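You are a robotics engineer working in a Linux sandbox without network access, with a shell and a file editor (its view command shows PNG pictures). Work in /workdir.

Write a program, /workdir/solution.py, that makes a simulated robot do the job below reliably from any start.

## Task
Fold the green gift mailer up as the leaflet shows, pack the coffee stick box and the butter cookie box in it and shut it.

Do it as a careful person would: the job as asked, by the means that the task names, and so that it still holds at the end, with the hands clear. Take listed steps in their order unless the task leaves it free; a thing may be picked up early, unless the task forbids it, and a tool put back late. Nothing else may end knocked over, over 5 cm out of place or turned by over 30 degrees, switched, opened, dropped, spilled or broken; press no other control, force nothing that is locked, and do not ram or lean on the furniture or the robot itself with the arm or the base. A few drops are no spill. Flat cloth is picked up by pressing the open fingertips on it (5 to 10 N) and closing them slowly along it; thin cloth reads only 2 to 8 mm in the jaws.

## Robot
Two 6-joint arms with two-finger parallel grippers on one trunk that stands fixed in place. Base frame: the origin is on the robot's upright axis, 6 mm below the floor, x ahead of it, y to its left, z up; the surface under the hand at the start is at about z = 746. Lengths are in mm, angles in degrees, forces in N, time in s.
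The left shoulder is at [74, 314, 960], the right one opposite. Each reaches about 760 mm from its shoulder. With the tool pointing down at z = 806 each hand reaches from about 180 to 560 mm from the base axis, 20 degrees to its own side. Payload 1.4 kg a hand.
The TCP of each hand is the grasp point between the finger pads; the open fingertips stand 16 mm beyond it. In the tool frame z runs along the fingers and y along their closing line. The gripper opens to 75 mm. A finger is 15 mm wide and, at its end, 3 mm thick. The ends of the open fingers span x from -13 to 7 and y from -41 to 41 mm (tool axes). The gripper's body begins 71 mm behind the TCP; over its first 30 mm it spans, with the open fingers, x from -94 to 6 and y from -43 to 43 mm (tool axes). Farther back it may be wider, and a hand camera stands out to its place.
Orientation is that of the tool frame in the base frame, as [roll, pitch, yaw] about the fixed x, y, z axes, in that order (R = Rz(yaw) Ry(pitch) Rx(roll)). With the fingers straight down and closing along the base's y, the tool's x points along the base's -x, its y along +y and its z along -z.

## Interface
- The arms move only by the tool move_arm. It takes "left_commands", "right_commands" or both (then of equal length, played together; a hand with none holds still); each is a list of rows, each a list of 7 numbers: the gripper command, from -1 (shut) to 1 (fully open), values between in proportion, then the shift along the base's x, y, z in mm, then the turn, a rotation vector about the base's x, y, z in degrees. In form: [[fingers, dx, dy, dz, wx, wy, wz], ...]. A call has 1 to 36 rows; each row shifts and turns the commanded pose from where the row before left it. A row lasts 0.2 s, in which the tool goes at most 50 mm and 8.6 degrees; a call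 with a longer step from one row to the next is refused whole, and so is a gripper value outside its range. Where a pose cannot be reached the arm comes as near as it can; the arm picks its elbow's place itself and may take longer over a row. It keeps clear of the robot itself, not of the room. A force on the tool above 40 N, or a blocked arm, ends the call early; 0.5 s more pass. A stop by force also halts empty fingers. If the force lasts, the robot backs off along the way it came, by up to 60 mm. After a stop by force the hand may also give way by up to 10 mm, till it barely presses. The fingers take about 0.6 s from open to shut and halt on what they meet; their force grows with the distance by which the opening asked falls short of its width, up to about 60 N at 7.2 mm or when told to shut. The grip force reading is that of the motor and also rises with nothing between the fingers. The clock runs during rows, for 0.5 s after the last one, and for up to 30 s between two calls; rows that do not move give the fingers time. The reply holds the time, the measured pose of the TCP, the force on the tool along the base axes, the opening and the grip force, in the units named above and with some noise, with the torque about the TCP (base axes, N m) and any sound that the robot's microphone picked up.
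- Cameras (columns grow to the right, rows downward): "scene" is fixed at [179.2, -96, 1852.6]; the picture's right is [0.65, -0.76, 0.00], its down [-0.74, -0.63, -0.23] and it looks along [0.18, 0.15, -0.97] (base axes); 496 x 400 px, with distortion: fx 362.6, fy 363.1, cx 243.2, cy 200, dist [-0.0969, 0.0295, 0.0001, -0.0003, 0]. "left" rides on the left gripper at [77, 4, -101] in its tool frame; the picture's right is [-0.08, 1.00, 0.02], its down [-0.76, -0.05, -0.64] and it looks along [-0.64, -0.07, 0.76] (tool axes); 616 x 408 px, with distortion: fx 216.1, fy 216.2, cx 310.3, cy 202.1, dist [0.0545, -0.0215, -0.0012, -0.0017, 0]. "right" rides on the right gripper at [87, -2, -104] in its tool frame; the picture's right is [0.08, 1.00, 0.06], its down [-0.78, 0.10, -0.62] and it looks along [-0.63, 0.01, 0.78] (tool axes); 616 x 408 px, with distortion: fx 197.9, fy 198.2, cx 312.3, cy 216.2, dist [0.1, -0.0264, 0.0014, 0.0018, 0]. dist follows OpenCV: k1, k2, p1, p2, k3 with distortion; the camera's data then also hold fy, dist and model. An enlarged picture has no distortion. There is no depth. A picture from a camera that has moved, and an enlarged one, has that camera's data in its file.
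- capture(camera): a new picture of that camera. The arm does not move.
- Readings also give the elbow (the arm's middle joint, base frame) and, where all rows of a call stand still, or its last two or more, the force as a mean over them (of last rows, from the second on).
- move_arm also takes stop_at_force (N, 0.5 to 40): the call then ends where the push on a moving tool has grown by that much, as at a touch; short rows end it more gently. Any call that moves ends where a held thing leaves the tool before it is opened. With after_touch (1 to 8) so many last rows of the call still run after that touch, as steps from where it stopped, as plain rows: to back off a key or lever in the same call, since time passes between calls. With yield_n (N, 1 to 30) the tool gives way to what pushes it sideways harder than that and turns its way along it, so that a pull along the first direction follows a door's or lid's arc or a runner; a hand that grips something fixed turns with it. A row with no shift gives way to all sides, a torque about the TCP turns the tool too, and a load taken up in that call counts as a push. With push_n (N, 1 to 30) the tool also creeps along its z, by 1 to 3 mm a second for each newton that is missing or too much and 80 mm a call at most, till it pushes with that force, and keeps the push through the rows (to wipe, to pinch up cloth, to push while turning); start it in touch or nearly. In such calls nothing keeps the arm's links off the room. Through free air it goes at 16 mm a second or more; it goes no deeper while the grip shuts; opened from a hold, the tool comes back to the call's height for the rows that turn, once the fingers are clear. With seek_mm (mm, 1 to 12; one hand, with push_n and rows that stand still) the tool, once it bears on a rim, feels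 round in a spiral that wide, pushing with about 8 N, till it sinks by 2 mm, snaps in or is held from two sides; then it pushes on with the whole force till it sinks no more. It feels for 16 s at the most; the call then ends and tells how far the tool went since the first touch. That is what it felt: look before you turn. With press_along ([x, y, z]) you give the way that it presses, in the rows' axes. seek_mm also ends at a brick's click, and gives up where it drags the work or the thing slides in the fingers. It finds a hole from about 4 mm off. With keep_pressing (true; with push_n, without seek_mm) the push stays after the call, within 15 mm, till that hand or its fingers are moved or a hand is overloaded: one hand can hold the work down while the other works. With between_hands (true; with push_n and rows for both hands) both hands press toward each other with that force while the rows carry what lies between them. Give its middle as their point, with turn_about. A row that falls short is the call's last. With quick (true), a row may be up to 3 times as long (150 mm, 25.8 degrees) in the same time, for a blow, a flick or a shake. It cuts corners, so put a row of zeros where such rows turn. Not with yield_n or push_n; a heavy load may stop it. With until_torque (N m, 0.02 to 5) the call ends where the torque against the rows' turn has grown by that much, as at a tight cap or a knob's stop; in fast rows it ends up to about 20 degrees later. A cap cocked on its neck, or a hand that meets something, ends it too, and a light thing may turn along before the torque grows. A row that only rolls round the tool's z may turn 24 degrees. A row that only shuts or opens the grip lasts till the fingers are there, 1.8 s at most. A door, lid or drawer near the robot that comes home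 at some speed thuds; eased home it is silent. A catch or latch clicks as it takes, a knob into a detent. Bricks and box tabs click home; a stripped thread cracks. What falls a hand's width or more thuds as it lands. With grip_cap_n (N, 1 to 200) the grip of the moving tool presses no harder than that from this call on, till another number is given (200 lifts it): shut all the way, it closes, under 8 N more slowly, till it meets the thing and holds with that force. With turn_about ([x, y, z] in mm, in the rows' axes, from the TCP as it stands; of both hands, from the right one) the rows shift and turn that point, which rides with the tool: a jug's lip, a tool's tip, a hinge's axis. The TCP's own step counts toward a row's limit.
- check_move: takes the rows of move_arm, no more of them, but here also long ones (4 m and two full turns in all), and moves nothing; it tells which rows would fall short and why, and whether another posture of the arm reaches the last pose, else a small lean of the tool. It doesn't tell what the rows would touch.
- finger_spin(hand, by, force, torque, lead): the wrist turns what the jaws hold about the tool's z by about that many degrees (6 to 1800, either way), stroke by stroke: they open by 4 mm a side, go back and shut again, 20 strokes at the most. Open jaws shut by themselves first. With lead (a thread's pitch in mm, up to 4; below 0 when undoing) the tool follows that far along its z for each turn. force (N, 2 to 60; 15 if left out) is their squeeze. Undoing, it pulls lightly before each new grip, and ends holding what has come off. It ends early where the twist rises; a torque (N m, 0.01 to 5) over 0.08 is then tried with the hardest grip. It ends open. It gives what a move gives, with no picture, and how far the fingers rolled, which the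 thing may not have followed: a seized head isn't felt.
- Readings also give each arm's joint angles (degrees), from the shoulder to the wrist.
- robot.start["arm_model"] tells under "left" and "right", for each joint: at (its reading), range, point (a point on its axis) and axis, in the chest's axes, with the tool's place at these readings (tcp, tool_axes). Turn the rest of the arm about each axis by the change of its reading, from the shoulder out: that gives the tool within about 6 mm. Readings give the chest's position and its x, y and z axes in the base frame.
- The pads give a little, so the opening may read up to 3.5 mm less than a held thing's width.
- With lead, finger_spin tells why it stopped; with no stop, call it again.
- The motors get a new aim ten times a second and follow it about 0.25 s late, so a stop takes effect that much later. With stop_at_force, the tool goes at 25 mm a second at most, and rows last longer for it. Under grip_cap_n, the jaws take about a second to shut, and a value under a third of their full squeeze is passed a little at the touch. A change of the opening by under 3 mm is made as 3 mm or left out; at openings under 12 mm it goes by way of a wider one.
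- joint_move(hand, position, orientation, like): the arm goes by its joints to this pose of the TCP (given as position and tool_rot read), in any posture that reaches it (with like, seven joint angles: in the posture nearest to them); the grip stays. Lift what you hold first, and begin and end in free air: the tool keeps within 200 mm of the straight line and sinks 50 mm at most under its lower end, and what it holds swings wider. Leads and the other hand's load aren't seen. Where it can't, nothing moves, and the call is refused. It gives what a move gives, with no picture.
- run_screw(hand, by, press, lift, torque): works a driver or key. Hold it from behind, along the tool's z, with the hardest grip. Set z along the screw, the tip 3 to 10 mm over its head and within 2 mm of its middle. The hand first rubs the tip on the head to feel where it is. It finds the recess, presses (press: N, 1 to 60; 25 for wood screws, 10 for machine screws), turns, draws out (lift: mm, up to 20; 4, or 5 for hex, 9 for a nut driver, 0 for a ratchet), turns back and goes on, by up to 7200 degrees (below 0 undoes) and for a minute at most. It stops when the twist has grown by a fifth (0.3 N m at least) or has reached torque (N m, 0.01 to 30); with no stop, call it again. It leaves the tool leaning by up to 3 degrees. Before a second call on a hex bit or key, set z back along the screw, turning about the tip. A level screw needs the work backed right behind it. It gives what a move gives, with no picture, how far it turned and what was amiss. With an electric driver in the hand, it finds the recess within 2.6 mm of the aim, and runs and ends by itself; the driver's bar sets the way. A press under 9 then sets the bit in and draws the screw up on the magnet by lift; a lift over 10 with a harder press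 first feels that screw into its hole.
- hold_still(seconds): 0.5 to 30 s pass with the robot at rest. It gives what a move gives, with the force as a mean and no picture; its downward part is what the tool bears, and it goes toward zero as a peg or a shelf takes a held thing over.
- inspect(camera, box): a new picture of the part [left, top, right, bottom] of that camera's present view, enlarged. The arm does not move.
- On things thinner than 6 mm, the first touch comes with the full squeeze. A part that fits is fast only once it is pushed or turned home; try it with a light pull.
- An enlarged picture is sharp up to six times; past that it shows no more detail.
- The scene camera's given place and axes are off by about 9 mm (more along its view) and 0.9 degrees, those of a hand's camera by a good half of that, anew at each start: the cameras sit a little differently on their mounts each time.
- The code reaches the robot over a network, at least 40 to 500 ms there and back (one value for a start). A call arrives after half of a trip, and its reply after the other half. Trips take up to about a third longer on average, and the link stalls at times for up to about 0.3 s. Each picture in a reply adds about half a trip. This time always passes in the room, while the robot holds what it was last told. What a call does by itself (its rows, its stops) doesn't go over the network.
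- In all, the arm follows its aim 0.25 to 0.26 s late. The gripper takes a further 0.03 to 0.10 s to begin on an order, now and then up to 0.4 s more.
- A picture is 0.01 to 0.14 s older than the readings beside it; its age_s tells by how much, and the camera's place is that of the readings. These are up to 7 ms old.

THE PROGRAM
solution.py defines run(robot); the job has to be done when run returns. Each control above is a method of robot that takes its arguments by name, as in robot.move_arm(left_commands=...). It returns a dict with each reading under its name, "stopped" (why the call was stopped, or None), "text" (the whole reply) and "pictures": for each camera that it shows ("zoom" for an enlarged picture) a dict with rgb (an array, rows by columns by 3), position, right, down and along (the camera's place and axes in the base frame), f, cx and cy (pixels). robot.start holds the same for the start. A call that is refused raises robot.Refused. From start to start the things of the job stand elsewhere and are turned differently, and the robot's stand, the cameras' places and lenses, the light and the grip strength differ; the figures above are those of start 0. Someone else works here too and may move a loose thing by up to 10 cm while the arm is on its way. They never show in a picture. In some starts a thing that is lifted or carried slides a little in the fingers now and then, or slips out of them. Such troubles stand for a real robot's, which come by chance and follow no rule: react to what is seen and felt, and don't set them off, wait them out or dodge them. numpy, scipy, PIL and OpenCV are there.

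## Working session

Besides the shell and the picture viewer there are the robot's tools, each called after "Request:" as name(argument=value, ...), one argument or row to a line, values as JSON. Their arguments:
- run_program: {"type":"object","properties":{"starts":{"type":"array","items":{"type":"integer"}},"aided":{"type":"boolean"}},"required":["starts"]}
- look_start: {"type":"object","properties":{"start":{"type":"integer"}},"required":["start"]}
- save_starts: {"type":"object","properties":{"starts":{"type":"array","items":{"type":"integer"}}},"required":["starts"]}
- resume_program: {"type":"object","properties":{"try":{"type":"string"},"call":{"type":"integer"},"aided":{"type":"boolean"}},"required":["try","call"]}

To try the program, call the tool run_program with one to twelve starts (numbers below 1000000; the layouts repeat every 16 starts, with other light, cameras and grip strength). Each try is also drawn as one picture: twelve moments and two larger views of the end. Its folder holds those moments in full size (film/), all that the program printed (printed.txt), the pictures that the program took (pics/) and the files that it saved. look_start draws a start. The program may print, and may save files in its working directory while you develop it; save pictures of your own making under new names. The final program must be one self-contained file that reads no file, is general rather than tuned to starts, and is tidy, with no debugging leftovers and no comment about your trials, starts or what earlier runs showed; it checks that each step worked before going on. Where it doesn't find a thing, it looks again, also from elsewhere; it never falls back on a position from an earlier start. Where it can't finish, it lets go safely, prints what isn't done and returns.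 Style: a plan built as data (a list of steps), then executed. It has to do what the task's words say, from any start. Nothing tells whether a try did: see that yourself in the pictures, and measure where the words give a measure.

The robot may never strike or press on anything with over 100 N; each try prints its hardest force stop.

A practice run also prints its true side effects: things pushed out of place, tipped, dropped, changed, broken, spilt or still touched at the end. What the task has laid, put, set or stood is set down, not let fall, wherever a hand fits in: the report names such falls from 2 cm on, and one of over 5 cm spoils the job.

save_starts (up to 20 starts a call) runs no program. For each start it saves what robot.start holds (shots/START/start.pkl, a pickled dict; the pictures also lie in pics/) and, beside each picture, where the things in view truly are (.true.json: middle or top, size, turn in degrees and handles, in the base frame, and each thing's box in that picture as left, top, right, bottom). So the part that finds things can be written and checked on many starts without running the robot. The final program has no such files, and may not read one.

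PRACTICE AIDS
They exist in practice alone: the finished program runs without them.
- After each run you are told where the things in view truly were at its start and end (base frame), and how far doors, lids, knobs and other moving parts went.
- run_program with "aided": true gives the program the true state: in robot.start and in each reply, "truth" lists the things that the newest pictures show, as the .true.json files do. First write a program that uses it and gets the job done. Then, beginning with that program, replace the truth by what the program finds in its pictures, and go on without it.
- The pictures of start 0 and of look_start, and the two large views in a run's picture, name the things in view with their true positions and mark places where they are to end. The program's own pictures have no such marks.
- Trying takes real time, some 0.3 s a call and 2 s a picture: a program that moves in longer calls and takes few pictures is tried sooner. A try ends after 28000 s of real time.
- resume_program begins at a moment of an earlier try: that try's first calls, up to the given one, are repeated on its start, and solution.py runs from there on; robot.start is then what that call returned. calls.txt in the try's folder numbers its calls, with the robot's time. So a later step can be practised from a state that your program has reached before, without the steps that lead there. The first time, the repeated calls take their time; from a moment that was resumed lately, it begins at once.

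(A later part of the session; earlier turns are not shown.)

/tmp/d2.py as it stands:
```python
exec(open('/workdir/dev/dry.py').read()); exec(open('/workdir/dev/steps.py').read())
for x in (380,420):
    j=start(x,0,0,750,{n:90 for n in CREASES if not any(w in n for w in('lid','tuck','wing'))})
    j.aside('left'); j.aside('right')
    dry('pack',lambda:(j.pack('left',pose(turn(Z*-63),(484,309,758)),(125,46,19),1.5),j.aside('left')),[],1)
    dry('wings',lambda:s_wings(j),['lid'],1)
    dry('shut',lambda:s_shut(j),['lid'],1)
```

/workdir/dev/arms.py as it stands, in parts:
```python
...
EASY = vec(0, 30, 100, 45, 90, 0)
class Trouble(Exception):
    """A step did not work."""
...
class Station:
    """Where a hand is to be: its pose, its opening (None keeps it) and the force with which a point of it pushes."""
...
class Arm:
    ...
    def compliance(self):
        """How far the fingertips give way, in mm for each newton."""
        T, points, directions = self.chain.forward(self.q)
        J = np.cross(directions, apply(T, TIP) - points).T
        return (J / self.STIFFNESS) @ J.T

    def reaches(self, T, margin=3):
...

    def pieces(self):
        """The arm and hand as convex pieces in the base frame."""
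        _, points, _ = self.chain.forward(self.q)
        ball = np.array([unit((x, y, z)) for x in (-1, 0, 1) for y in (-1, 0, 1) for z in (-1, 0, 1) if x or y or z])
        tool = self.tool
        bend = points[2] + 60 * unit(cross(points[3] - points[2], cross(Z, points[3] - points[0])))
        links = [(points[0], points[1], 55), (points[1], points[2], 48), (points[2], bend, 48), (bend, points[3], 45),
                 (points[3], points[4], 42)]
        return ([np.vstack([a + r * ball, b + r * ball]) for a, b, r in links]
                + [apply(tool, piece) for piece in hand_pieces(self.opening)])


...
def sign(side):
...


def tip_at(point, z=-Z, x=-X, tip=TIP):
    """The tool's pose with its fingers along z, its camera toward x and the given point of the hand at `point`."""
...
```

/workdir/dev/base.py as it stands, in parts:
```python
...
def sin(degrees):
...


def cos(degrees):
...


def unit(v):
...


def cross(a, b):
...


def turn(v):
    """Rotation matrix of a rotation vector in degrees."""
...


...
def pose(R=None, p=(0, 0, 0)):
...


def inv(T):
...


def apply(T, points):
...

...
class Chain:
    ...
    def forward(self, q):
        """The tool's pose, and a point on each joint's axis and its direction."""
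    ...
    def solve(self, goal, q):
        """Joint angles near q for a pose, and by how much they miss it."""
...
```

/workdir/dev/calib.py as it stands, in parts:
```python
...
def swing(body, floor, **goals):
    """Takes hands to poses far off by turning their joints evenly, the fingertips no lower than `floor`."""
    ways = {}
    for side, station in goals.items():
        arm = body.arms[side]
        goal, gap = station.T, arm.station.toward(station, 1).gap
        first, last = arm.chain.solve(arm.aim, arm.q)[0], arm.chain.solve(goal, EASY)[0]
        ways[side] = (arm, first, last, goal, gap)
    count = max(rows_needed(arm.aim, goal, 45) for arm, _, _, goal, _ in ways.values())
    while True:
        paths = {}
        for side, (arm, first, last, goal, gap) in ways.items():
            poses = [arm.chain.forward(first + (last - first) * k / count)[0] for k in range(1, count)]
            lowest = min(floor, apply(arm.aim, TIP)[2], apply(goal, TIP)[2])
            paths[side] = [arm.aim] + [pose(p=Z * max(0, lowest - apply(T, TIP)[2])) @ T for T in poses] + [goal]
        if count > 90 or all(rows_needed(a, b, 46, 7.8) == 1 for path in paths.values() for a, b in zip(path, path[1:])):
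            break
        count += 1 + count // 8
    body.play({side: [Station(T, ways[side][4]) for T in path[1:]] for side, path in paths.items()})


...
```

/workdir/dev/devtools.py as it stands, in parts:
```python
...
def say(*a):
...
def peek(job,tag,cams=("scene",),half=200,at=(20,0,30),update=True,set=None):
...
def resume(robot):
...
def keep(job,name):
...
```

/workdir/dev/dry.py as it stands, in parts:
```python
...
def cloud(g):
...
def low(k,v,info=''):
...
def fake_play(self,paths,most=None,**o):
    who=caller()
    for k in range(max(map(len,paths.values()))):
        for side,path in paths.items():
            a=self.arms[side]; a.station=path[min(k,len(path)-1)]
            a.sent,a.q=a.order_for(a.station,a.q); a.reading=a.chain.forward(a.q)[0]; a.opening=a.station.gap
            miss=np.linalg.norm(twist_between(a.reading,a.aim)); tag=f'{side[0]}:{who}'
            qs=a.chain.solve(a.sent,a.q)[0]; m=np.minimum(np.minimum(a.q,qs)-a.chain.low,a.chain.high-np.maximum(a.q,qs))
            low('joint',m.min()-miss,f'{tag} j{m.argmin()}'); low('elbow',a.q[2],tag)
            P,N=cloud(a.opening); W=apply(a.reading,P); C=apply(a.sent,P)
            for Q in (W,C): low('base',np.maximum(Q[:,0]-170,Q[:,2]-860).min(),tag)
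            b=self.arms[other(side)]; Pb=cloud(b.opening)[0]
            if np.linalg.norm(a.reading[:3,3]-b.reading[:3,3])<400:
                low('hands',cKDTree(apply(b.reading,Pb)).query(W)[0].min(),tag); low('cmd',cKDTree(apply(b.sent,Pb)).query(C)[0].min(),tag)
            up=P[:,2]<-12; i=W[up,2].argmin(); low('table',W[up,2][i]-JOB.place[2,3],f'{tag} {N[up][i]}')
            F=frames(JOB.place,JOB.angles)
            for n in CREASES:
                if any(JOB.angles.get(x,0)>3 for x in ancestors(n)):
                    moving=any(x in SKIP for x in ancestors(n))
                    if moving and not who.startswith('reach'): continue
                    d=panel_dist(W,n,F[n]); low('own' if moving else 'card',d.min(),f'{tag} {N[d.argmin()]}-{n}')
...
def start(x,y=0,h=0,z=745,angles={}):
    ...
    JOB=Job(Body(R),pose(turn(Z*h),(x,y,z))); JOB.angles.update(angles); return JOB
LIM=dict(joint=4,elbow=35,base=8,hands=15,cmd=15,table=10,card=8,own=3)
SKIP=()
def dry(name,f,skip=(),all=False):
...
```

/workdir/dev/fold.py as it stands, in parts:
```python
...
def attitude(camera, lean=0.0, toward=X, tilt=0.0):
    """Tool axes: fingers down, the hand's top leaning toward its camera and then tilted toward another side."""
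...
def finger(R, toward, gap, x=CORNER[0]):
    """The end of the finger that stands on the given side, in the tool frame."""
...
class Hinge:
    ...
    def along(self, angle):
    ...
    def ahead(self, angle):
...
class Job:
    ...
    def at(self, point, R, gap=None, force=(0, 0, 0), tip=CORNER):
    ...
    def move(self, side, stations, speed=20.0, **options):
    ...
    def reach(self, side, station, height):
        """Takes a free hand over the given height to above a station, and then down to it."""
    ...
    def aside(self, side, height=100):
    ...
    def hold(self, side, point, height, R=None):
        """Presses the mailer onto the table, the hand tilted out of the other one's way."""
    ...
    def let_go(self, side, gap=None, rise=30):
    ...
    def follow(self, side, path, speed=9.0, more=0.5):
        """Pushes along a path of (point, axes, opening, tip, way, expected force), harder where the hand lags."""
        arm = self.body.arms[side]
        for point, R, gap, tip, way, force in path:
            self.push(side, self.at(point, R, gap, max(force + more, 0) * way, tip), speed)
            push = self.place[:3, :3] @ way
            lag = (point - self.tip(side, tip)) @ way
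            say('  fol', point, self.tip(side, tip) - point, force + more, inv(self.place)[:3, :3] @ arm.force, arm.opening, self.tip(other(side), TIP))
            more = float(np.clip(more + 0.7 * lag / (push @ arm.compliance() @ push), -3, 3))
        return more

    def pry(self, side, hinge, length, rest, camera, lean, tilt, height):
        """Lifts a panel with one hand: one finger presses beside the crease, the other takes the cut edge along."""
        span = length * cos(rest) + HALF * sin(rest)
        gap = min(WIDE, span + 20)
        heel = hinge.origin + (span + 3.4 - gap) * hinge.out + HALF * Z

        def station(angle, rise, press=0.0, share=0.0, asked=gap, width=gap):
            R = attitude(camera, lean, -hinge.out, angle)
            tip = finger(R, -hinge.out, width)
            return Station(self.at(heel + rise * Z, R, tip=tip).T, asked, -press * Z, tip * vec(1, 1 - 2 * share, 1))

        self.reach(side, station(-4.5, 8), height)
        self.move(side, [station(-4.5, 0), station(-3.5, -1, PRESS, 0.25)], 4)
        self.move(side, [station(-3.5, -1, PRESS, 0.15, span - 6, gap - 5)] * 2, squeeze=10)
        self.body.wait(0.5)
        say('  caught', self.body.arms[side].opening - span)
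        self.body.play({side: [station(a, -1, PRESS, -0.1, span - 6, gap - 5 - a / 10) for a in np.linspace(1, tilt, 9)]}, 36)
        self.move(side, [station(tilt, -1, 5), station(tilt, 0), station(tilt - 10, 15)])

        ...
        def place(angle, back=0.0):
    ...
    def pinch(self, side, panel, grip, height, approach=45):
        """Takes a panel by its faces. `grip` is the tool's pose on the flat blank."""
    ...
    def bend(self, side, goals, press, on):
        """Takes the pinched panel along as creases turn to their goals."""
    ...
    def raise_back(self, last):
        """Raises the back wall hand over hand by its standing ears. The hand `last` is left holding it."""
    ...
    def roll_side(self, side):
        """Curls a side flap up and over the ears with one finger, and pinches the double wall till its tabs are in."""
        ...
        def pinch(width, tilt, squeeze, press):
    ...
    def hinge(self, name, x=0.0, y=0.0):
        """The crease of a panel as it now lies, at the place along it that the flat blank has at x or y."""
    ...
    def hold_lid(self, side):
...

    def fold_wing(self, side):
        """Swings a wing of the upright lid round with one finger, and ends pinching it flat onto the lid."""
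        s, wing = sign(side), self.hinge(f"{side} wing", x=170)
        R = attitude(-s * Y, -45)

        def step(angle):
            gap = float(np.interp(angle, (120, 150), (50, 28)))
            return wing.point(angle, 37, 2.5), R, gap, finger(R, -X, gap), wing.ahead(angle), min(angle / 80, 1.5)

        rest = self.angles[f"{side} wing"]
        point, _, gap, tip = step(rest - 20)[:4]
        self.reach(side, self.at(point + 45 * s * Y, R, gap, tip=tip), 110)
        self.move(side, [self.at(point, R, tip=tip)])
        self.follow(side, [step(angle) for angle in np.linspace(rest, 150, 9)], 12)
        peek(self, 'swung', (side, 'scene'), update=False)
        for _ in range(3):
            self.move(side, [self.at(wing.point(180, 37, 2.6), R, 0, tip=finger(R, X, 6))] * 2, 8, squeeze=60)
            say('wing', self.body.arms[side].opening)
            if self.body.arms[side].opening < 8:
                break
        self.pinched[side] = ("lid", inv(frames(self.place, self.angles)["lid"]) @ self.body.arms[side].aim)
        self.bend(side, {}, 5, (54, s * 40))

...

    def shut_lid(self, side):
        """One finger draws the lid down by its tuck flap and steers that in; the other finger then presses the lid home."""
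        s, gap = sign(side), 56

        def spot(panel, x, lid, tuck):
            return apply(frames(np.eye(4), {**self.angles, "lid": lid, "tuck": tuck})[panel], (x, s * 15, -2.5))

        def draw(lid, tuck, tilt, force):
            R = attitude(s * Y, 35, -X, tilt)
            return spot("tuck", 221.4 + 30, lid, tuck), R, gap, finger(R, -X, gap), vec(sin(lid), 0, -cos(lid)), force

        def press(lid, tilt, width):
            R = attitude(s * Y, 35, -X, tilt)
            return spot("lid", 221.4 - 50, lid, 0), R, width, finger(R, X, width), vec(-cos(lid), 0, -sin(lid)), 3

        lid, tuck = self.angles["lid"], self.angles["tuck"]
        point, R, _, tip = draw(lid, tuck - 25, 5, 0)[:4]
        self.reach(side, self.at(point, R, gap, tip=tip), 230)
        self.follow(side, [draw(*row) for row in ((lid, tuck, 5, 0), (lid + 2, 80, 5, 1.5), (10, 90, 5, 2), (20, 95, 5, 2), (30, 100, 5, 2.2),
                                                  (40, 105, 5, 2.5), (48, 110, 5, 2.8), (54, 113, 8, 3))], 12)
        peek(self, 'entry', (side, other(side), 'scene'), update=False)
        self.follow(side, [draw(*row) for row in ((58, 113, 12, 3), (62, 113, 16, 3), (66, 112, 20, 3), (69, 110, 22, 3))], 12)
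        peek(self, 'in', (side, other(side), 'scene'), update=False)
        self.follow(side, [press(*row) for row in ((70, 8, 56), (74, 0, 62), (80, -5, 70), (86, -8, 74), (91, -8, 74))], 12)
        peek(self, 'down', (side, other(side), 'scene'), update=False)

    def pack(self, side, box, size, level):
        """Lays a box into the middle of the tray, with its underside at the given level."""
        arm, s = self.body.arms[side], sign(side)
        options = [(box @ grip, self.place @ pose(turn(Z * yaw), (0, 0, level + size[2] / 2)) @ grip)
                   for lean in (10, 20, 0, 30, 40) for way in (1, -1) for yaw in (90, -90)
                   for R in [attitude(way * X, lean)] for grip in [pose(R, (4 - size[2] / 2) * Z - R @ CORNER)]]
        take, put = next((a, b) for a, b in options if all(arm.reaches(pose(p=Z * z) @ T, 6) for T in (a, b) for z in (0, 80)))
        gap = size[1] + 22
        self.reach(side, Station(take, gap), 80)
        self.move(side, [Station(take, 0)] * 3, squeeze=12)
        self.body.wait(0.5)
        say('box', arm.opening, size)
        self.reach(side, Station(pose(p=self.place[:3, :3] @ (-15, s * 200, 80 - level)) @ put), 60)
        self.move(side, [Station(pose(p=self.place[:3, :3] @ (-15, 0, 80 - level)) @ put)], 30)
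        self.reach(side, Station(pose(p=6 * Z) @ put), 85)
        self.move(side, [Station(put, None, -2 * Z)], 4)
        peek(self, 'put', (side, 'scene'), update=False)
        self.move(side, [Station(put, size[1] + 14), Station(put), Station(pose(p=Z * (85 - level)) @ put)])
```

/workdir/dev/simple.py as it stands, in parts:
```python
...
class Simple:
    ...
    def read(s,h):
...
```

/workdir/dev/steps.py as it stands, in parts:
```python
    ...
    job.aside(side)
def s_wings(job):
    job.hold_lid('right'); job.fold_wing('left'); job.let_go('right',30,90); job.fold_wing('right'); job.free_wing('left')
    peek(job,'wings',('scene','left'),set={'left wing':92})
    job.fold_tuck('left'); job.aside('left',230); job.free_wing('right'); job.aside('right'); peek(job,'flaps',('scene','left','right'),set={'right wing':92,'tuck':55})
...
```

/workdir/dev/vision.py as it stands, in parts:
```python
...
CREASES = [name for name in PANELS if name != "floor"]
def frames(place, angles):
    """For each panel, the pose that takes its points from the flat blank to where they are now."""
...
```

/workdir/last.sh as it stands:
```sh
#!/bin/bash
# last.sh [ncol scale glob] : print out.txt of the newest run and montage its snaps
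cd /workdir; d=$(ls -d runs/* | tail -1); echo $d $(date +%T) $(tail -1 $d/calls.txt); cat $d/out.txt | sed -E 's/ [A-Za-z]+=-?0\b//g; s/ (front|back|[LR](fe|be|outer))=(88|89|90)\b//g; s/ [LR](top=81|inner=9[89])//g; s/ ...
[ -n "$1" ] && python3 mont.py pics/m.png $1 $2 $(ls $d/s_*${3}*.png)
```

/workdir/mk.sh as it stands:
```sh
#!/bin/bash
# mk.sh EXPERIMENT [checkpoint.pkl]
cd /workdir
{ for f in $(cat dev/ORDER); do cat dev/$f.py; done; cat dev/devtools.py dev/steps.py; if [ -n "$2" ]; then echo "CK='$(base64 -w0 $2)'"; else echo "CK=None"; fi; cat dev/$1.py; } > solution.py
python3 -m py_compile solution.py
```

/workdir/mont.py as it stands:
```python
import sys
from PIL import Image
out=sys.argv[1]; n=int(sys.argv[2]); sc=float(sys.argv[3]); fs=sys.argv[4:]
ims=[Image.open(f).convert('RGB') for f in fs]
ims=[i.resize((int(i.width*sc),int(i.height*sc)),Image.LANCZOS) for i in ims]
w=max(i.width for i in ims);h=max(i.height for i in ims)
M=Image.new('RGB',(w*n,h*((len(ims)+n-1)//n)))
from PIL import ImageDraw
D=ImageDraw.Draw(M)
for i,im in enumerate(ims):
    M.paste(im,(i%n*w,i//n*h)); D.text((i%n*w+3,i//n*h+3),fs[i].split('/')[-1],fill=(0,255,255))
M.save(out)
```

View /workdir/pics/m.png

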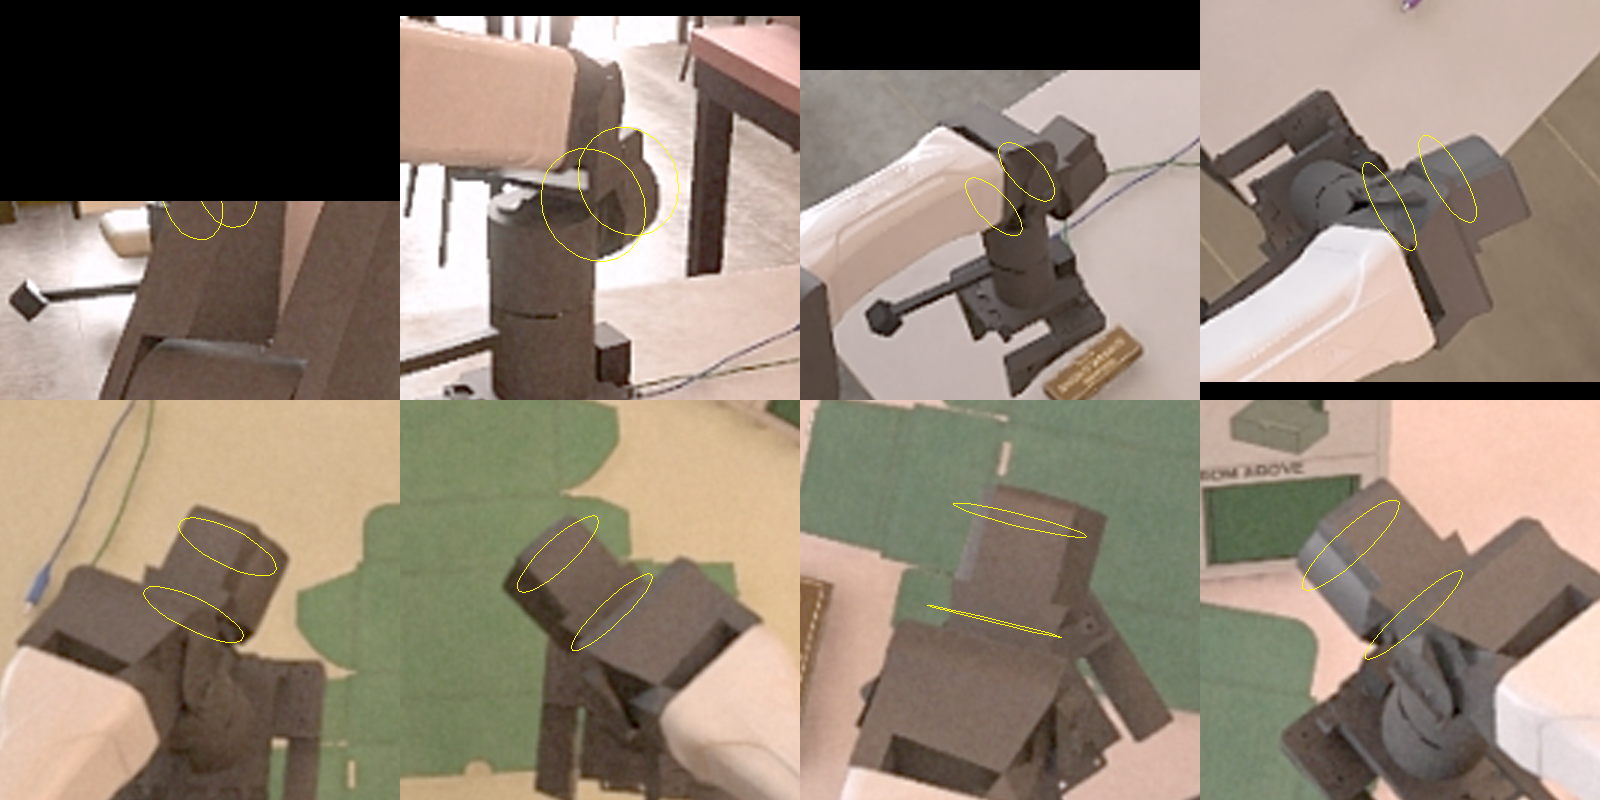

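```bash
cd /workdir && python3 - <<'E'
s=open('dev/arms.py').read()
s=s.replace('''        _, points, _ = self.chain.forward(self.q)
        ball''','''        _, points, directions = self.chain.forward(self.q)
        out = sign(self.side) * directions[4]
        wrist = points[4] - out * ((points[4] - points[3]) @ out)
        ball''').replace("(points[3], points[4], 42)]","(points[3], points[4], 42), (wrist, wrist + 65 * out, 38)]")
open('dev/arms.py','w').write(s)
s=open('dev/dry.py').read()
s=s.replace("MIN={}\n",'''MIN={}
def tube(a,b,r):
    d=unit(b-a); u=unit(cross(d,(.1,.2,1))); w=cross(d,u); n=int(np.linalg.norm(b-a)/12)+2
    return [a+(b-a)*k+r*(cos(t)*u+sin(t)*w) for k in np.linspace(0,1,n) for t in range(0,360,30)]
def armcloud(a,T,q):
    P,N=cloud(a.opening); _,p,D=a.chain.forward(q); o=sign(a.side)*D[4]; w=p[4]-o*((p[4]-p[3])@o)
    E=np.array(tube(w,w+86*o,31)+tube(p[3]-D[3]*35,p[3]+D[3]*35,35)+tube(p[2],p[3],35))
    return np.vstack([apply(T,P),E]),np.r_[N,['wrist']*len(E)],np.r_[P[:,2]<-12,[True]*len(E)]
''')
s=s.replace("P,N=cloud(a.opening); W=apply(a.reading,P); C=apply(a.sent,P)","W,N,up=armcloud(a,a.reading,a.q); C=armcloud(a,a.sent,qs)[0]; low('far',JOB.place[0,3]+290-(W[:,0]-0.3*(W[:,2]-750)).max(),tag)")
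s=s.replace("Pb=cloud(b.opening)[0]","Wb=armcloud(b,b.reading,b.q)[0]; Cb=apply(b.sent@inv(b.reading),Wb)").replace("apply(b.reading,Pb)","Wb").replace("apply(b.sent,Pb)","Cb").replace("up=P[:,2]<-12; ","")
s=s.replace("LIM=dict(","LIM=dict(far=10,")
open('dev/dry.py','w').write(s)
s=open('dev/fold.py').read()
s=s.replace("pose(turn(Z * yaw), (0, 0, level + size[2] / 2))","pose(turn(Y * -10) @ turn(Z * yaw), (4, 0, level + 4 + size[2] / 2))").replace("(4 - size[2] / 2) * Z","(6 - size[2] / 2) * Z")
s=s.replace("(-15, s * 200, 80 - level)","(-12, s * 200, 80 - level)").replace("(-15, 0, 80 - level)","(-12, 0, 80 - level)").replace("size[1] + 14","size[1] + 10")
open('dev/fold.py','w').write(s)
s=open('dev/calib.py').read()
s=s.replace('''        first, last = arm.chain.solve(arm.aim, arm.q)[0], arm.chain.solve(goal, EASY)[0]
''','''        first, (last, miss) = arm.chain.solve(arm.aim, arm.q)[0], arm.chain.solve(goal, EASY)
        if miss > 3:
            raise Trouble(f"the {side} hand cannot reach its place")
''')
open('dev/calib.py','w').write(s)
E
cat >> /tmp/d2.py <<'E'
    j=start(x,0,0,750,{'front':88,'left front ear':89,'right front ear':89,'left back ear':100,'right back ear':90})
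    dry('back',lambda:j.raise_back('right'),['right back ear','left back ear'])
    dry('aside',lambda:(j.aside('left'),j.bend('right',{},12,(30,-50))),['right back ear'])
    dry('roll',lambda:j.roll_side('left'),['left outer','right back ear'])
E
sed -i "s/,\[\],1)/,[])/; s/,\['lid'\],1)/,['lid'])/" /tmp/d2.py; python3 /tmp/d2.py | cut -c1-330;  ./mk.sh e8 runs/040_start15/ck_tray.pkl
```

```text
380 pack: card 0 (l:pack fing-front)
380 wings: own 0 (r:reach/aside fing-right wing)
380 shut: card 0 (r:hold/s_shut fing-right outer)
380 back: card 0 (r:pinch/raise_back fing-lid)
380 aside: card 0 (r:bend fing-lid)
380 roll: card 0 (r:roll_side fing-lid)
420 pack: card 0 (l:reach/pack wrist-tuck)
420 wings: own 0 (r:reach/aside fing-right wing)
420 shut: card 0 (r:hold/s_shut fing-right outer)
420 back: card 0 (r:pinch/raise_back fing-lid)
420 aside: card 0 (r:bend fing-lid)
420 roll: card 0 (r:roll_side fing-lid)
```

```bash
cd /workdir && sed -i 's/turn(Y \* -10) @ turn(Z \* yaw), (4, 0, level + 4 + size/turn(Y * -14) @ turn(Z * yaw), (9, 0, level + 5 + size/; s/(-12, s \* 200, 80 - level)/(-16, s * 200, 80 - level)/; s/(-12, 0, 80 - level)/(-16, 0, 80 - level)/' dev/fold.py; python3 /tmp/d2.py | grep pack;  ./mk.sh e8 runs/040_start15/ck_tray.pkl
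```

```text
380 pack: card 0 (l:pack fing-front)
420 pack: card 0 (l:pack fing-front)
```

Request:
resume_program(
  try="040_start15",
  call=733,
  aided=true,
)

```text
start 15: the program ran to its end; ended at 952 s after 139 calls; force stops 0; side effects: none; picture: runs/042_start15/film.png
truly, at the start (base frame, mm): green gift mailer middle [372.0, 36.0, 750.0], turned -97.0 degrees; coffee stick box middle [484.0, 309.0, 758.0], turned -63.0 degrees; green gift mailer inside top [376.0, 35.0, 752.0], turned -97.0 degrees; butter cookie box middle [377.0, -385.0, 758.0], turned -45.0 degrees; green gift mailer right wall top middle [353.0, -118.0, 750.0], turned to 0.0 degrees (shut 90.0, open 0.0); green gift mailer right outer wall middle [357.0, -83.0, 750.0], turned to -0.0 degrees (shut 90.0, open 0.0); green gift mailer right front ear middle [275.0, -62.0, 750.0], turned to -0.0 degrees (shut 90.0, open 0.0); green gift mailer right inner wall middle [349.0, -152.0, 750.0], turned to 0.0 degrees (shut 90.0, open 0.0); green gift mailer right back ear middle [442.0, -83.0, 750.0], turned to 0.0 degrees (shut 90.0, open 0.0); green gift mailer front wall middle [287.0, 46.0, 750.0], turned to 0.0 degrees (shut 90.0, open 0.0); green gift mailer back wall middle [457.0, 25.0, 750.0], turned to -0.0 degrees (shut 90.0, open 0.0); green gift mailer right lid wing middle [528.0, -84.0, 750.0], turned to 0.0 degrees (shut 90.0, open 0.0); green gift mailer left front ear middle [302.0, 154.0, 750.0], turned to -0.0 degrees (shut 90.0, open 0.0); green gift mailer lid middle [540.0, 15.0, 750.0], turned to -0.0 degrees (shut 90.0, open 0.0); green gift mailer left outer wall middle [386.0, 155.0, 750.0], turned to -0.0 degrees (shut 90.0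, open 0.0); green gift mailer left inner wall middle [395.0, 223.0, 750.0], turned to 0.0 degrees (shut 90.0, open 0.0)
truly, at the end (base frame, mm): green gift mailer middle [406.0, 0.0, 750.0], turned -91.0 degrees; coffee stick box middle [413.0, -1.0, 761.0], turned -91.0 degrees; green gift mailer inside top [410.0, 0.0, 752.0], turned -91.0 degrees; butter cookie box middle [404.0, -1.0, 780.0], turned 83.0 degrees; green gift mailer left wall top middle [407.0, 85.0, 814.0], turned to 81.1 degrees (shut 90.0, open 0.0); green gift mailer left lid wing middle [436.0, 71.0, 865.0], turned to 103.4 degrees (shut 90.0, open 0.0); green gift mailer right wall top middle [404.0, -85.0, 814.0], turned to 81.5 degrees (shut 90.0, open 0.0); green gift mailer left outer wall middle [407.0, 89.0, 782.0], turned to 89.6 degrees (shut 90.0, open 0.0); green gift mailer right lid wing middle [434.0, -74.0, 865.0], turned to 99.5 degrees (shut 90.0, open 0.0); green gift mailer left inner wall middle [407.0, 82.0, 783.0], turned to 98.2 degrees (shut 90.0, open 0.0); green gift mailer right outer wall middle [404.0, -88.0, 782.0], turned to 89.6 degrees (shut 90.0, open 0.0); green gift mailer right front ear middle [374.0, -85.0, 781.0], turned to 89.5 degrees (shut 90.0, open 0.0); green gift mailer left back ear middle [437.0, 85.0, 780.0], turned to 89.6 degrees (shut 90.0, open 0.0); green gift mailer right inner wall middle [404.0, -81.0, 783.0], turned to 97.8 degrees (shut 90.0, open 0.0); green gift mailer lid middle [458.0, -1.0, 866.0], turned to 0.9 degrees (shut 90.0, open 0.0); green gift mailer tuck flap middle [450.0, -1.0, 945.0], turned to 10.9 degrees (shut 90.0, open 0.0)
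truly, parts that move: green gift mailer right wall top turns from 90 (shut) to 0 (open) degrees: 0 at the start, 0 to 81.5 on the way, 81.5 at the end; green gift mailer right outer wall turns from 90 (shut) to 0 (open) degrees: -0 at the start, -0 to 89.6 on the way, 89.6 at the end; green gift mailer right front ear turns from 90 (shut) to 0 (open) degrees: -0 at the start, -0 to 89.5 on the way, 89.5 at the end; green gift mailer right inner wall turns from 90 (shut) to 0 (open) degrees: 0 at the start, 0 to 97.9 on the way, 97.8 at the end; green gift mailer right back ear turns from 90 (shut) to 0 (open) degrees: 0 at the start, 0 to 89.5 on the way, 89.5 at the end; green gift mailer front wall turns from 90 (shut) to 0 (open) degrees: 0 at the start, 0 to 89.5 on the way, 89.5 at the end; green gift mailer back wall turns from 90 (shut) to 0 (open) degrees: -0 at the start, -0 to 90.7 on the way, 90.6 at the end; green gift mailer right lid wing turns from 90 (shut) to 0 (open) degrees: 0 at the start, -1.2 to 172 on the way, 99.5 at the end
```

```bash
cd /workdir && ./last.sh 4 0.6 | grep -v '^ '
```

```text
runs/042_start15 16:49:14 872 952.3 s capture
[6] box 45.2 [125.0, 46.0, 19.0]
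[17] SNAP put [380.0, -11.0, 750.0] -89.0 0 lid=-1 Rwing=-1
[33] box 42.6 [115.0, 44.0, 19.0]
[46] SNAP put [389.0, -14.0, 750.0] -82.0 0 lid=-1 Lwing=-1 Rwing=-1
[56] SNAP packed [399.0, -10.0, 750.0] -87.0 0 lid=-1 Lwing=-1 Rwing=-1
[56] CHECKPOINT packed call 56 time 861.4 real 83
[67] pinched 2.1
[74] fol [59.2 113.5 115.9] [0.8 0.7 -2.3] 0.49 [1.5 0.7 -1.3] 49.1 [55.4 -59.6 108. ]
[75] fol [47.1 112.5 116.2] [2.5 0.7 -1.7] 0.84 [5.2 0.2 -2.3] 49.1 [55.1 -59.6 108. ]
[76] fol [36. 107.6 116.5] [6.6 3.7 -2.4] 1.42 [4.1 2.1 -1. ] 49.1 [54. -59.3 107.9]
[77] fol [27. 99.4 116.8] [0.7 1.5 -2.3] 2.67 [3. 2.9 1.1] 49.1 [54.1 -59.4 108. ]
[78] fol [21.2 88.8 117. ] [-0.2 -1. -2.2] 3.17 [2.1 2.3 -0.9] 49.1 [54.1 -59.4 108. ]
[79] fol [19.1 76.8 117. ] [1.1 -1.3 -0.4] 3.21 [5.3 2.6 -1.5] 49.1 [54.1 -59.5 108. ]
[80] fol [21. 64.8 117. ] [1.4 -0.5 1.6] 3.07 [-3. 1.5 -0.3] 49.4 [54.2 -59.4 108. ]
[81] fol [26.6 54. 116.8] [4. 1.9 1.8] 2.9 [-2. 2.7 0.2] 43.4 [54.5 -59.5 108. ]
[82] fol [35.5 45.7 116.6] [5.4 3.2 1.2] 2.62 [-6.8 2.1 0.5] 33.8 [55.2 -59.5 107.8]
[84] SNAP swung [399.0, -9.0, 751.0] -87.0 0 lid=-1 Lwing=152
[86] wing 5.7
[95] fol [58.4 -113.5 115.9] [0.8 0.2 -4.6] 0.5 [-5. 0.8 -0.2] 50.2 [50.1 50. 111.9]
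[96] fol [46.4 -112.3 116.2] [3. 0.6 -4.3] 0.87 [3.7 -1.1 -1.2] 50.2 [49.5 49.5 111.8]
[97] fol [35.4 -107.3 116.5] [7.4 -2.7 -4.2] 1.49 [4.5 -3. 0.4] 49.9 [48.5 49.5 111.7]
[98] fol [26.6 -99.1 116.7] [2.1 0.2 -3.8] 2.8 [4. -2.8 -1.6] 50.2 [48.5 49.5 111.8]
[99] fol [20.9 -88.5 116.8] [1.4 2.6 -3.5] 3.21 [2.9 -1.9 0.1] 50.2 [48.4 49.5 111.8]
[100] fol [18.9 -76.6 116.9] [2.4 1.7 -2.8] 3.01 [-3.7 -2.8 0.2] 50.2 [48.4 49.5 111.8]
[101] fol [20.8 -64.6 116.8] [1.6 1.3 -1.4] 2.79 [-1.2 -2.6 -0.7] 50.2 [48.5 49.5 111.8]
[102] fol [26.5 -54. 116.7] [5.2 -0.8 -0.2] 2.4 [-0.5 -1.9 -0.9] 41.3 [48.8 49.4 111.7]
[103] fol [35.3 -45.7 116.5] [3.7 -3. -0.1] 1.75 [-2.5 -2.9 -0.2] 28.3 [49.6 49.4 111.9]
[105] SNAP swung [400.0, -13.0, 750.0] -85.0 0 lid=1 Lwing=172 Rwing=153
[107] wing 6.2
[112] SNAP wings [402.0, -8.0, 750.0] -89.0 0 lid=1 Lwing=104 Rtop=82 Rwing=172
[118] fol [56.9 10. 205.4] [0.1 0.5 -0.8] 0.49 [6.2 -2.4 0.1] 0.0 [50.2 -48.2 111.1]
[119] fol [46.9 10. 204.8] [4.9 0.2 0.6] 0.88 [7.6 -1.2 0.3] 0.0 [50.1 -48.2 111.1]
[120] fol [37.5 10. 201.6] [6.9 0.4 2.3] 1.7 [7.4 -2.4 4.6] 0.0 [49.8 -48. 111.1]
[121] fol [29.2 10. 196. ] [9.2 0.3 6.2] 2.69 [7.3 1. 3.8] 0.0 [49.3 -47.9 111.1]
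[122] fol [22.6 10. 188.5] [13.3 -0.2 9.2] 3.99 [6.1 -0.4 5.6] 0.0 [48.7 -47.8 110.8]
[123] fol [18.2 10. 179.6] [18.1 -0.1 8.8] 4.87 [8.3 -1.4 6.6] 0.0 [48.2 -47.7 110.9]
[124] fol [16.3 10. 169.8] [23.2 -0. 11.6] 5.2 [6.2 -1.4 5.5] 0.0 [48.2 -47.5 110.8]
[125] fol [17. 10. 159.8] [26.9 0.6 14. ] 5.2 [3.3 0.3 6.7] 0.0 [48.2 -47.5 110.8]
[127] SNAP tuck [402.0, -7.0, 750.0] -89.0 0 lid=3 tuck=28 Lwing=104 Rtop=82 Rwing=172
[139] SNAP flaps [406.0, 0.0, 750.0] -91.0 0 lid=1 tuck=11 Lwing=103 Rtop=82 Rwing=100
[139] CHECKPOINT wings call 139 time 952.0 real 290
[139] END real 290
```

```bash
cd /workdir && cd runs/042_start15 && python3 ../../mont.py ../../pics/m.png 3 0.85 s_004[56]* s_005[56]* s_0111* s_012[67]* s_013[789]*
```

```text
(no output)
```

View /workdir/pics/m.png

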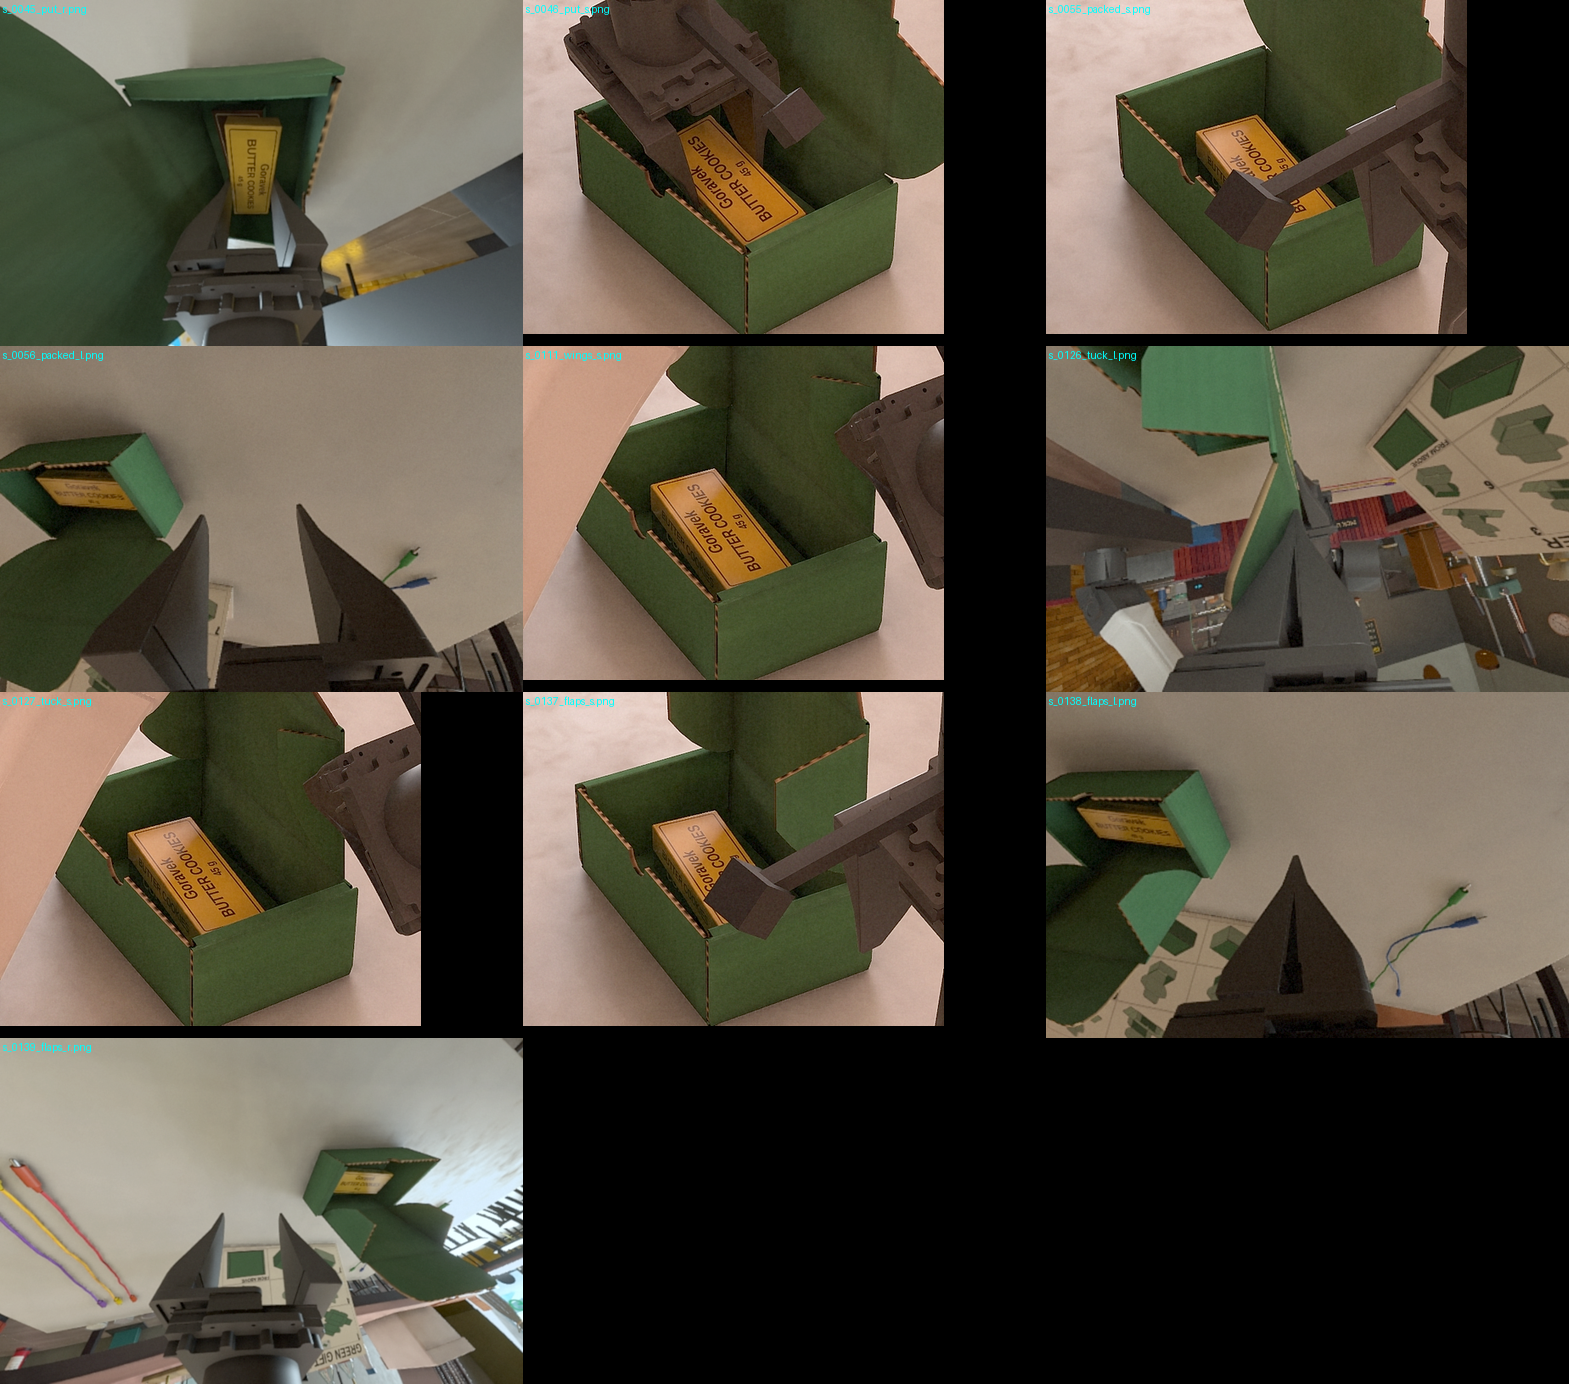

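```bash
cd /workdir
cat > /tmp/d3.py <<'E'
exec(open('/workdir/dev/dry.py').read())
A={n:90 for n in CREASES if not any(w in n for w in('lid','tuck'))}
for x in (380,420):
  j=start(x,0,0,745,A); a=j.body.arms['left']
  for cam in (1,-1):
   for l in (0,15,30,45):
    grip=tip_at((221.4+18,30,0),(-cos(l),-sin(l),0),cam*Y)
    ok=[t for t in range(0,131,5) if a.reaches(frames(j.place,{**A,'tuck':t})['tuck']@grip,5)]
    print(x,cam,l,ok[:1],ok[-1:],len(ok))
  j=start(x,-11,1,750,{**A,'left wing':0,'right wing':0})
  j.aside('right'); dry('pack',lambda:(j.pack('right',pose(turn(Z*-45),(377,-385,758)),(115,44,19),20.5),j.aside('right')),[],1)
E
python3 /tmp/d3.py
```

```text
380 1 0 [10] [85] 16
380 1 15 [0] [85] 18
380 1 30 [0] [80] 17
380 1 45 [0] [75] 16
380 -1 0 [75] [80] 2
380 -1 15 [60] [80] 5
380 -1 30 [35] [75] 9
380 -1 45 [15] [75] 13
380 pack: joint 41 (r:reach/aside j3); elbow 92 (r:reach/aside); far 220 (r:reach/pack); base 82 (r:reach/pack); table 35 (r:pack fing); card 0 (r:reach/aside fing-lid)
420 1 0 [15] [90] 16
420 1 15 [5] [85] 17
420 1 30 [0] [80] 17
420 1 45 [0] [80] 17
420 -1 0 [70] [85] 4
420 -1 15 [50] [80] 7
420 -1 30 [0] [80] 17
420 -1 45 [0] [80] 17
420 pack: joint 39 (r:reach/aside j3); elbow 82 (r:reach/aside); far 259 (r:reach/aside); base 95 (r:reach/pack); table 35 (r:pack fing); card 0 (r:reach/aside fing-tuck)
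```

```bash
cd /workdir && python3 - <<'E'
s=open('dev/fold.py').read()
i=s.index("        for point, R, gap, tip, way, force in path:"); j=s.index("    def pry(")
s=s[:i]+'''        for point, R, gap, tip, way, force in path:
            for _ in range(3):
                self.push(side, self.at(point, R, gap, max(force + more, 0) * way, tip), speed)
                push = self.place[:3, :3] @ way
                lag = (point - self.tip(side, tip)) @ way
                say('  fol', point, self.tip(side, tip) - point, force + more, arm.opening)
                more = float(np.clip(more + 0.7 * lag / (push @ arm.compliance() @ push), -3, 4))
                if lag < 6 or more == 4:
                    break
        return more

'''+s[j:]
i=s.index("    def fold_wing("); j=s.index("    def shut_lid(")
s=s[:i]+'''    def fold_wing(self, side, most):
        """Swings a wing of the upright lid round with one finger, pinches it toward the lid and lets it spring back."""
        s, wing = sign(side), self.hinge(f"{side} wing", x=170)
        R, rest = attitude(-s * Y, -45), self.angles[f"{side} wing"]

        def step(angle):
            gap = float(np.interp(angle, (120, 145), (50, 31)))
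            return wing.point(angle, 37, 2.5), R, gap, finger(R, -X, gap), wing.ahead(angle), min((angle - rest) / 12, 2.6)

        point, _, gap, tip = step(rest - 22)[:4]
        self.reach(side, self.at((point[0], s * 155, point[2]), R, gap, tip=tip), 110)
        self.move(side, [self.at(point, R, tip=tip)])
        self.follow(side, [step(angle) for angle in np.linspace(rest, 145, 2 + int((145 - rest) / 20))], 12)
        gap = 3 + 37 * sin(most)
        self.move(side, [self.at(wing.point(180, 37 * -cos(most), -2.6), R, gap, tip=finger(R, X, gap))] * 3, 8)
        peek(self, 'swung', (side, 'scene'), update=False)
        self.move(side, [self.at(step(angle)[0], R, 50, tip=tip) for angle in (120, 90, 60)]
                  + [self.at((25, s * 155, point[2]), R, tip=tip)], 15)

    def fold_tuck(self, side):
        s, tuck = sign(side), self.hinge("tuck", y=sign(side) * 10)
        R, rest = attitude(s * Y, 45), self.angles["tuck"]
        tip = finger(R, -X, 0)

        def place(angle):
            return tuck.point(angle, 56, 2.5) - 16 * tuck.along(max(angle, 12))

        self.reach(side, self.at(place(rest - 18), R, 0, tip=tip), 240)
        self.follow(side, [(place(a), R, 0, tip, tuck.ahead(a), min((a - rest) / 8, 4)) for a in np.linspace(rest, 105, 8)], 12)
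        peek(self, 'tuck', (side, 'scene'), update=False)
        self.move(side, [self.at(place(a), R, tip=tip) for a in (100, 75, 50, 25)], 12)

    def hold_tuck(self, side):
        s = sign(side)
        self.pinch(side, "tuck", tip_at((245, s * 30, 0), (-cos(15), -s * sin(15), 0), s * Y), 240, 55)
        self.bend(side, {}, 6, (54, s * 10))

'''+s[j:]
s=s.replace("((lid, tuck, 5, 0), (lid + 2, 80, 5, 1.5), (10, 90, 5, 2), (20, 95, 5, 2), (30, 100, 5, 2.2),","((lid, tuck, 5, 0), (lid + 6, 75, 5, 2), (14, 88, 5, 3.5), (22, 95, 5, 4), (31, 100, 5, 4.5),")
s=s.replace("(40, 105, 5, 2.5), (48, 110, 5, 2.8), (54, 113, 8, 3))","(40, 105, 5, 5), (48, 110, 5, 5), (54, 113, 8, 5))").replace("((58, 113, 12, 3), (62, 113, 16, 3), (66, 112, 20, 3), (69, 110, 22, 3))","((58, 113, 12, 5), (62, 113, 16, 5), (66, 112, 20, 5), (69, 110, 22, 5))").replace("221.4 + 30, lid","221.4 + 33, lid")
s=s.replace("Station(put), Station(pose(p=Z * (85 - level)) @ put)])","Station(put), Station(pose(p=self.place[:3, :3] @ (-16, 0, 80 - level)) @ put),\n                         Station(pose(p=self.place[:3, :3] @ (-16, s * 230, 80 - level)) @ put)])")
open('dev/fold.py','w').write(s)
s=open('dev/steps.py').read()
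s=s[:s.index("def s_wings")]+'''def s_wing(job,side):
    most=155; n=f'{side} wing'
    for k in range(2):
        job.fold_wing(side,most); peek(job,'wing',('scene',side),set={n:92})
        if job.angles[n]>85: break
        most=min(most+(91-job.angles[n])/.6,175)
def s_wings(job):
    job.hold_lid('right'); job.fold_tuck('left'); job.aside('left',230); peek(job,'tuck',('scene','left'),set={'tuck':56}); s_wing(job,'left')
    job.hold_tuck('left'); job.let_go('right',30,100); s_wing(job,'right'); job.aside('right')
    job.let_go('left',30,55); job.aside('left',230); peek(job,'flaps',('scene','left','right'))
def s_shut(job):
    job.hold('right',(-10,-85,65.3),90); job.shut_lid('left')
    job.let_go('left',None,40); peek(job,'released',('scene','left','right'))
'''
open('dev/steps.py','w').write(s)
E
cat > dev/e8.py <<'E'
def main(robot):
    job=resume(robot); s_wings(job); keep(job,'wings'); s_shut(job); keep(job,'shut')
E
python3 /tmp/d2.py | egrep 'wings|shut';  ./mk.sh e8 runs/042_start15/ck_packed.pkl
```

```text
380 wings: 
380 shut: card 0 (r:hold/s_shut fing-right outer)
420 wings: 
420 shut: card 0 (r:hold/s_shut fing-right outer)
```

Request:
resume_program(
  try="042_start15",
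  call=789,
  aided=true,
)

```text
start 15: the program ran to its end; ended at 1040 s after 183 calls; force stops 0; side effects: gift mailer flap is still touched; gift mailer right roll is still touched; picture: runs/043_start15/film.png
truly, at the start (base frame, mm): green gift mailer middle [372.0, 36.0, 750.0], turned -97.0 degrees; coffee stick box middle [484.0, 309.0, 758.0], turned -63.0 degrees; green gift mailer inside top [376.0, 35.0, 752.0], turned -97.0 degrees; butter cookie box middle [377.0, -385.0, 758.0], turned -45.0 degrees; green gift mailer right wall top middle [353.0, -118.0, 750.0], turned to 0.0 degrees (shut 90.0, open 0.0); green gift mailer right outer wall middle [357.0, -83.0, 750.0], turned to -0.0 degrees (shut 90.0, open 0.0); green gift mailer right front ear middle [275.0, -62.0, 750.0], turned to -0.0 degrees (shut 90.0, open 0.0); green gift mailer right inner wall middle [349.0, -152.0, 750.0], turned to 0.0 degrees (shut 90.0, open 0.0); green gift mailer right back ear middle [442.0, -83.0, 750.0], turned to 0.0 degrees (shut 90.0, open 0.0); green gift mailer front wall middle [287.0, 46.0, 750.0], turned to 0.0 degrees (shut 90.0, open 0.0); green gift mailer back wall middle [457.0, 25.0, 750.0], turned to -0.0 degrees (shut 90.0, open 0.0); green gift mailer right lid wing middle [528.0, -84.0, 750.0], turned to 0.0 degrees (shut 90.0, open 0.0); green gift mailer left front ear middle [302.0, 154.0, 750.0], turned to -0.0 degrees (shut 90.0, open 0.0); green gift mailer lid middle [540.0, 15.0, 750.0], turned to -0.0 degrees (shut 90.0, open 0.0); green gift mailer left outer wall middle [386.0, 155.0, 750.0], turned to -0.0 degrees (shut 90.0, open 0.0); green gift mailer left inner wall middle [395.0, 223.0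, 750.0], turned to 0.0 degrees (shut 90.0, open 0.0)
truly, at the end (base frame, mm): green gift mailer middle [400.0, -8.0, 750.0], turned -87.0 degrees; coffee stick box middle [405.0, -9.0, 761.0], turned -90.0 degrees; butter cookie box middle [405.0, -10.0, 780.0], turned 88.0 degrees; green gift mailer right wall top middle [404.0, -92.0, 814.0], turned to 81.5 degrees (shut 90.0, open 0.0); green gift mailer right lid wing middle [399.0, -84.0, 812.0], turned to 92.2 degrees (shut 90.0, open 0.0); green gift mailer right outer wall middle [404.0, -96.0, 782.0], turned to 90.4 degrees (shut 90.0, open 0.0); green gift mailer right inner wall middle [404.0, -89.0, 783.0], turned to 97.8 degrees (shut 90.0, open 0.0); green gift mailer tuck flap middle [328.0, -12.0, 857.0], turned to 14.6 degrees (shut 90.0, open 0.0); green gift mailer lid middle [404.0, -8.0, 833.0], turned to 66.2 degrees (shut 90.0, open 0.0); green gift mailer left lid wing middle [392.0, 67.0, 812.0], turned to 95.1 degrees (shut 90.0, open 0.0); green gift mailer left wall top middle [396.0, 77.0, 814.0], turned to 81.1 degrees (shut 90.0, open 0.0); green gift mailer front wall middle [346.0, -11.0, 781.0], turned to 89.5 degrees (shut 90.0, open 0.0); green gift mailer left inner wall middle [396.0, 73.0, 783.0], turned to 98.2 degrees (shut 90.0, open 0.0); green gift mailer left outer wall middle [396.0, 80.0, 782.0], turned to 89.6 degrees (shut 90.0, open 0.0); green gift mailer back wall middle [453.0, -6.0, 782.0], turned to 91.2 degrees (shut 90.0, open 0.0); gift mailer leaflet middle [745.0, -111.0, 881.0], turned -101.0 degrees
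truly, parts that move: green gift mailer right wall top turns from 90 (shut) to 0 (open) degrees: 0 at the start, 0 to 81.5 on the way, 81.5 at the end; green gift mailer right outer wall turns from 90 (shut) to 0 (open) degrees: -0 at the start, -0 to 90.4 on the way, 90.4 at the end; green gift mailer right front ear turns from 90 (shut) to 0 (open) degrees: -0 at the start, -0 to 89.5 on the way, 89.5 at the end; green gift mailer right inner wall turns from 90 (shut) to 0 (open) degrees: 0 at the start, 0 to 97.9 on the way, 97.8 at the end; green gift mailer right back ear turns from 90 (shut) to 0 (open) degrees: 0 at the start, 0 to 89.5 on the way, 89.5 at the end; green gift mailer front wall turns from 90 (shut) to 0 (open) degrees: 0 at the start, 0 to 89.5 on the way, 89.5 at the end; green gift mailer back wall turns from 90 (shut) to 0 (open) degrees: -0 at the start, -0 to 91.2 on the way, 91.2 at the end; green gift mailer right lid wing turns from 90 (shut) to 0 (open) degrees: 0 at the start, -1.2 to 170.5 on the way, 92.2 at the end
```

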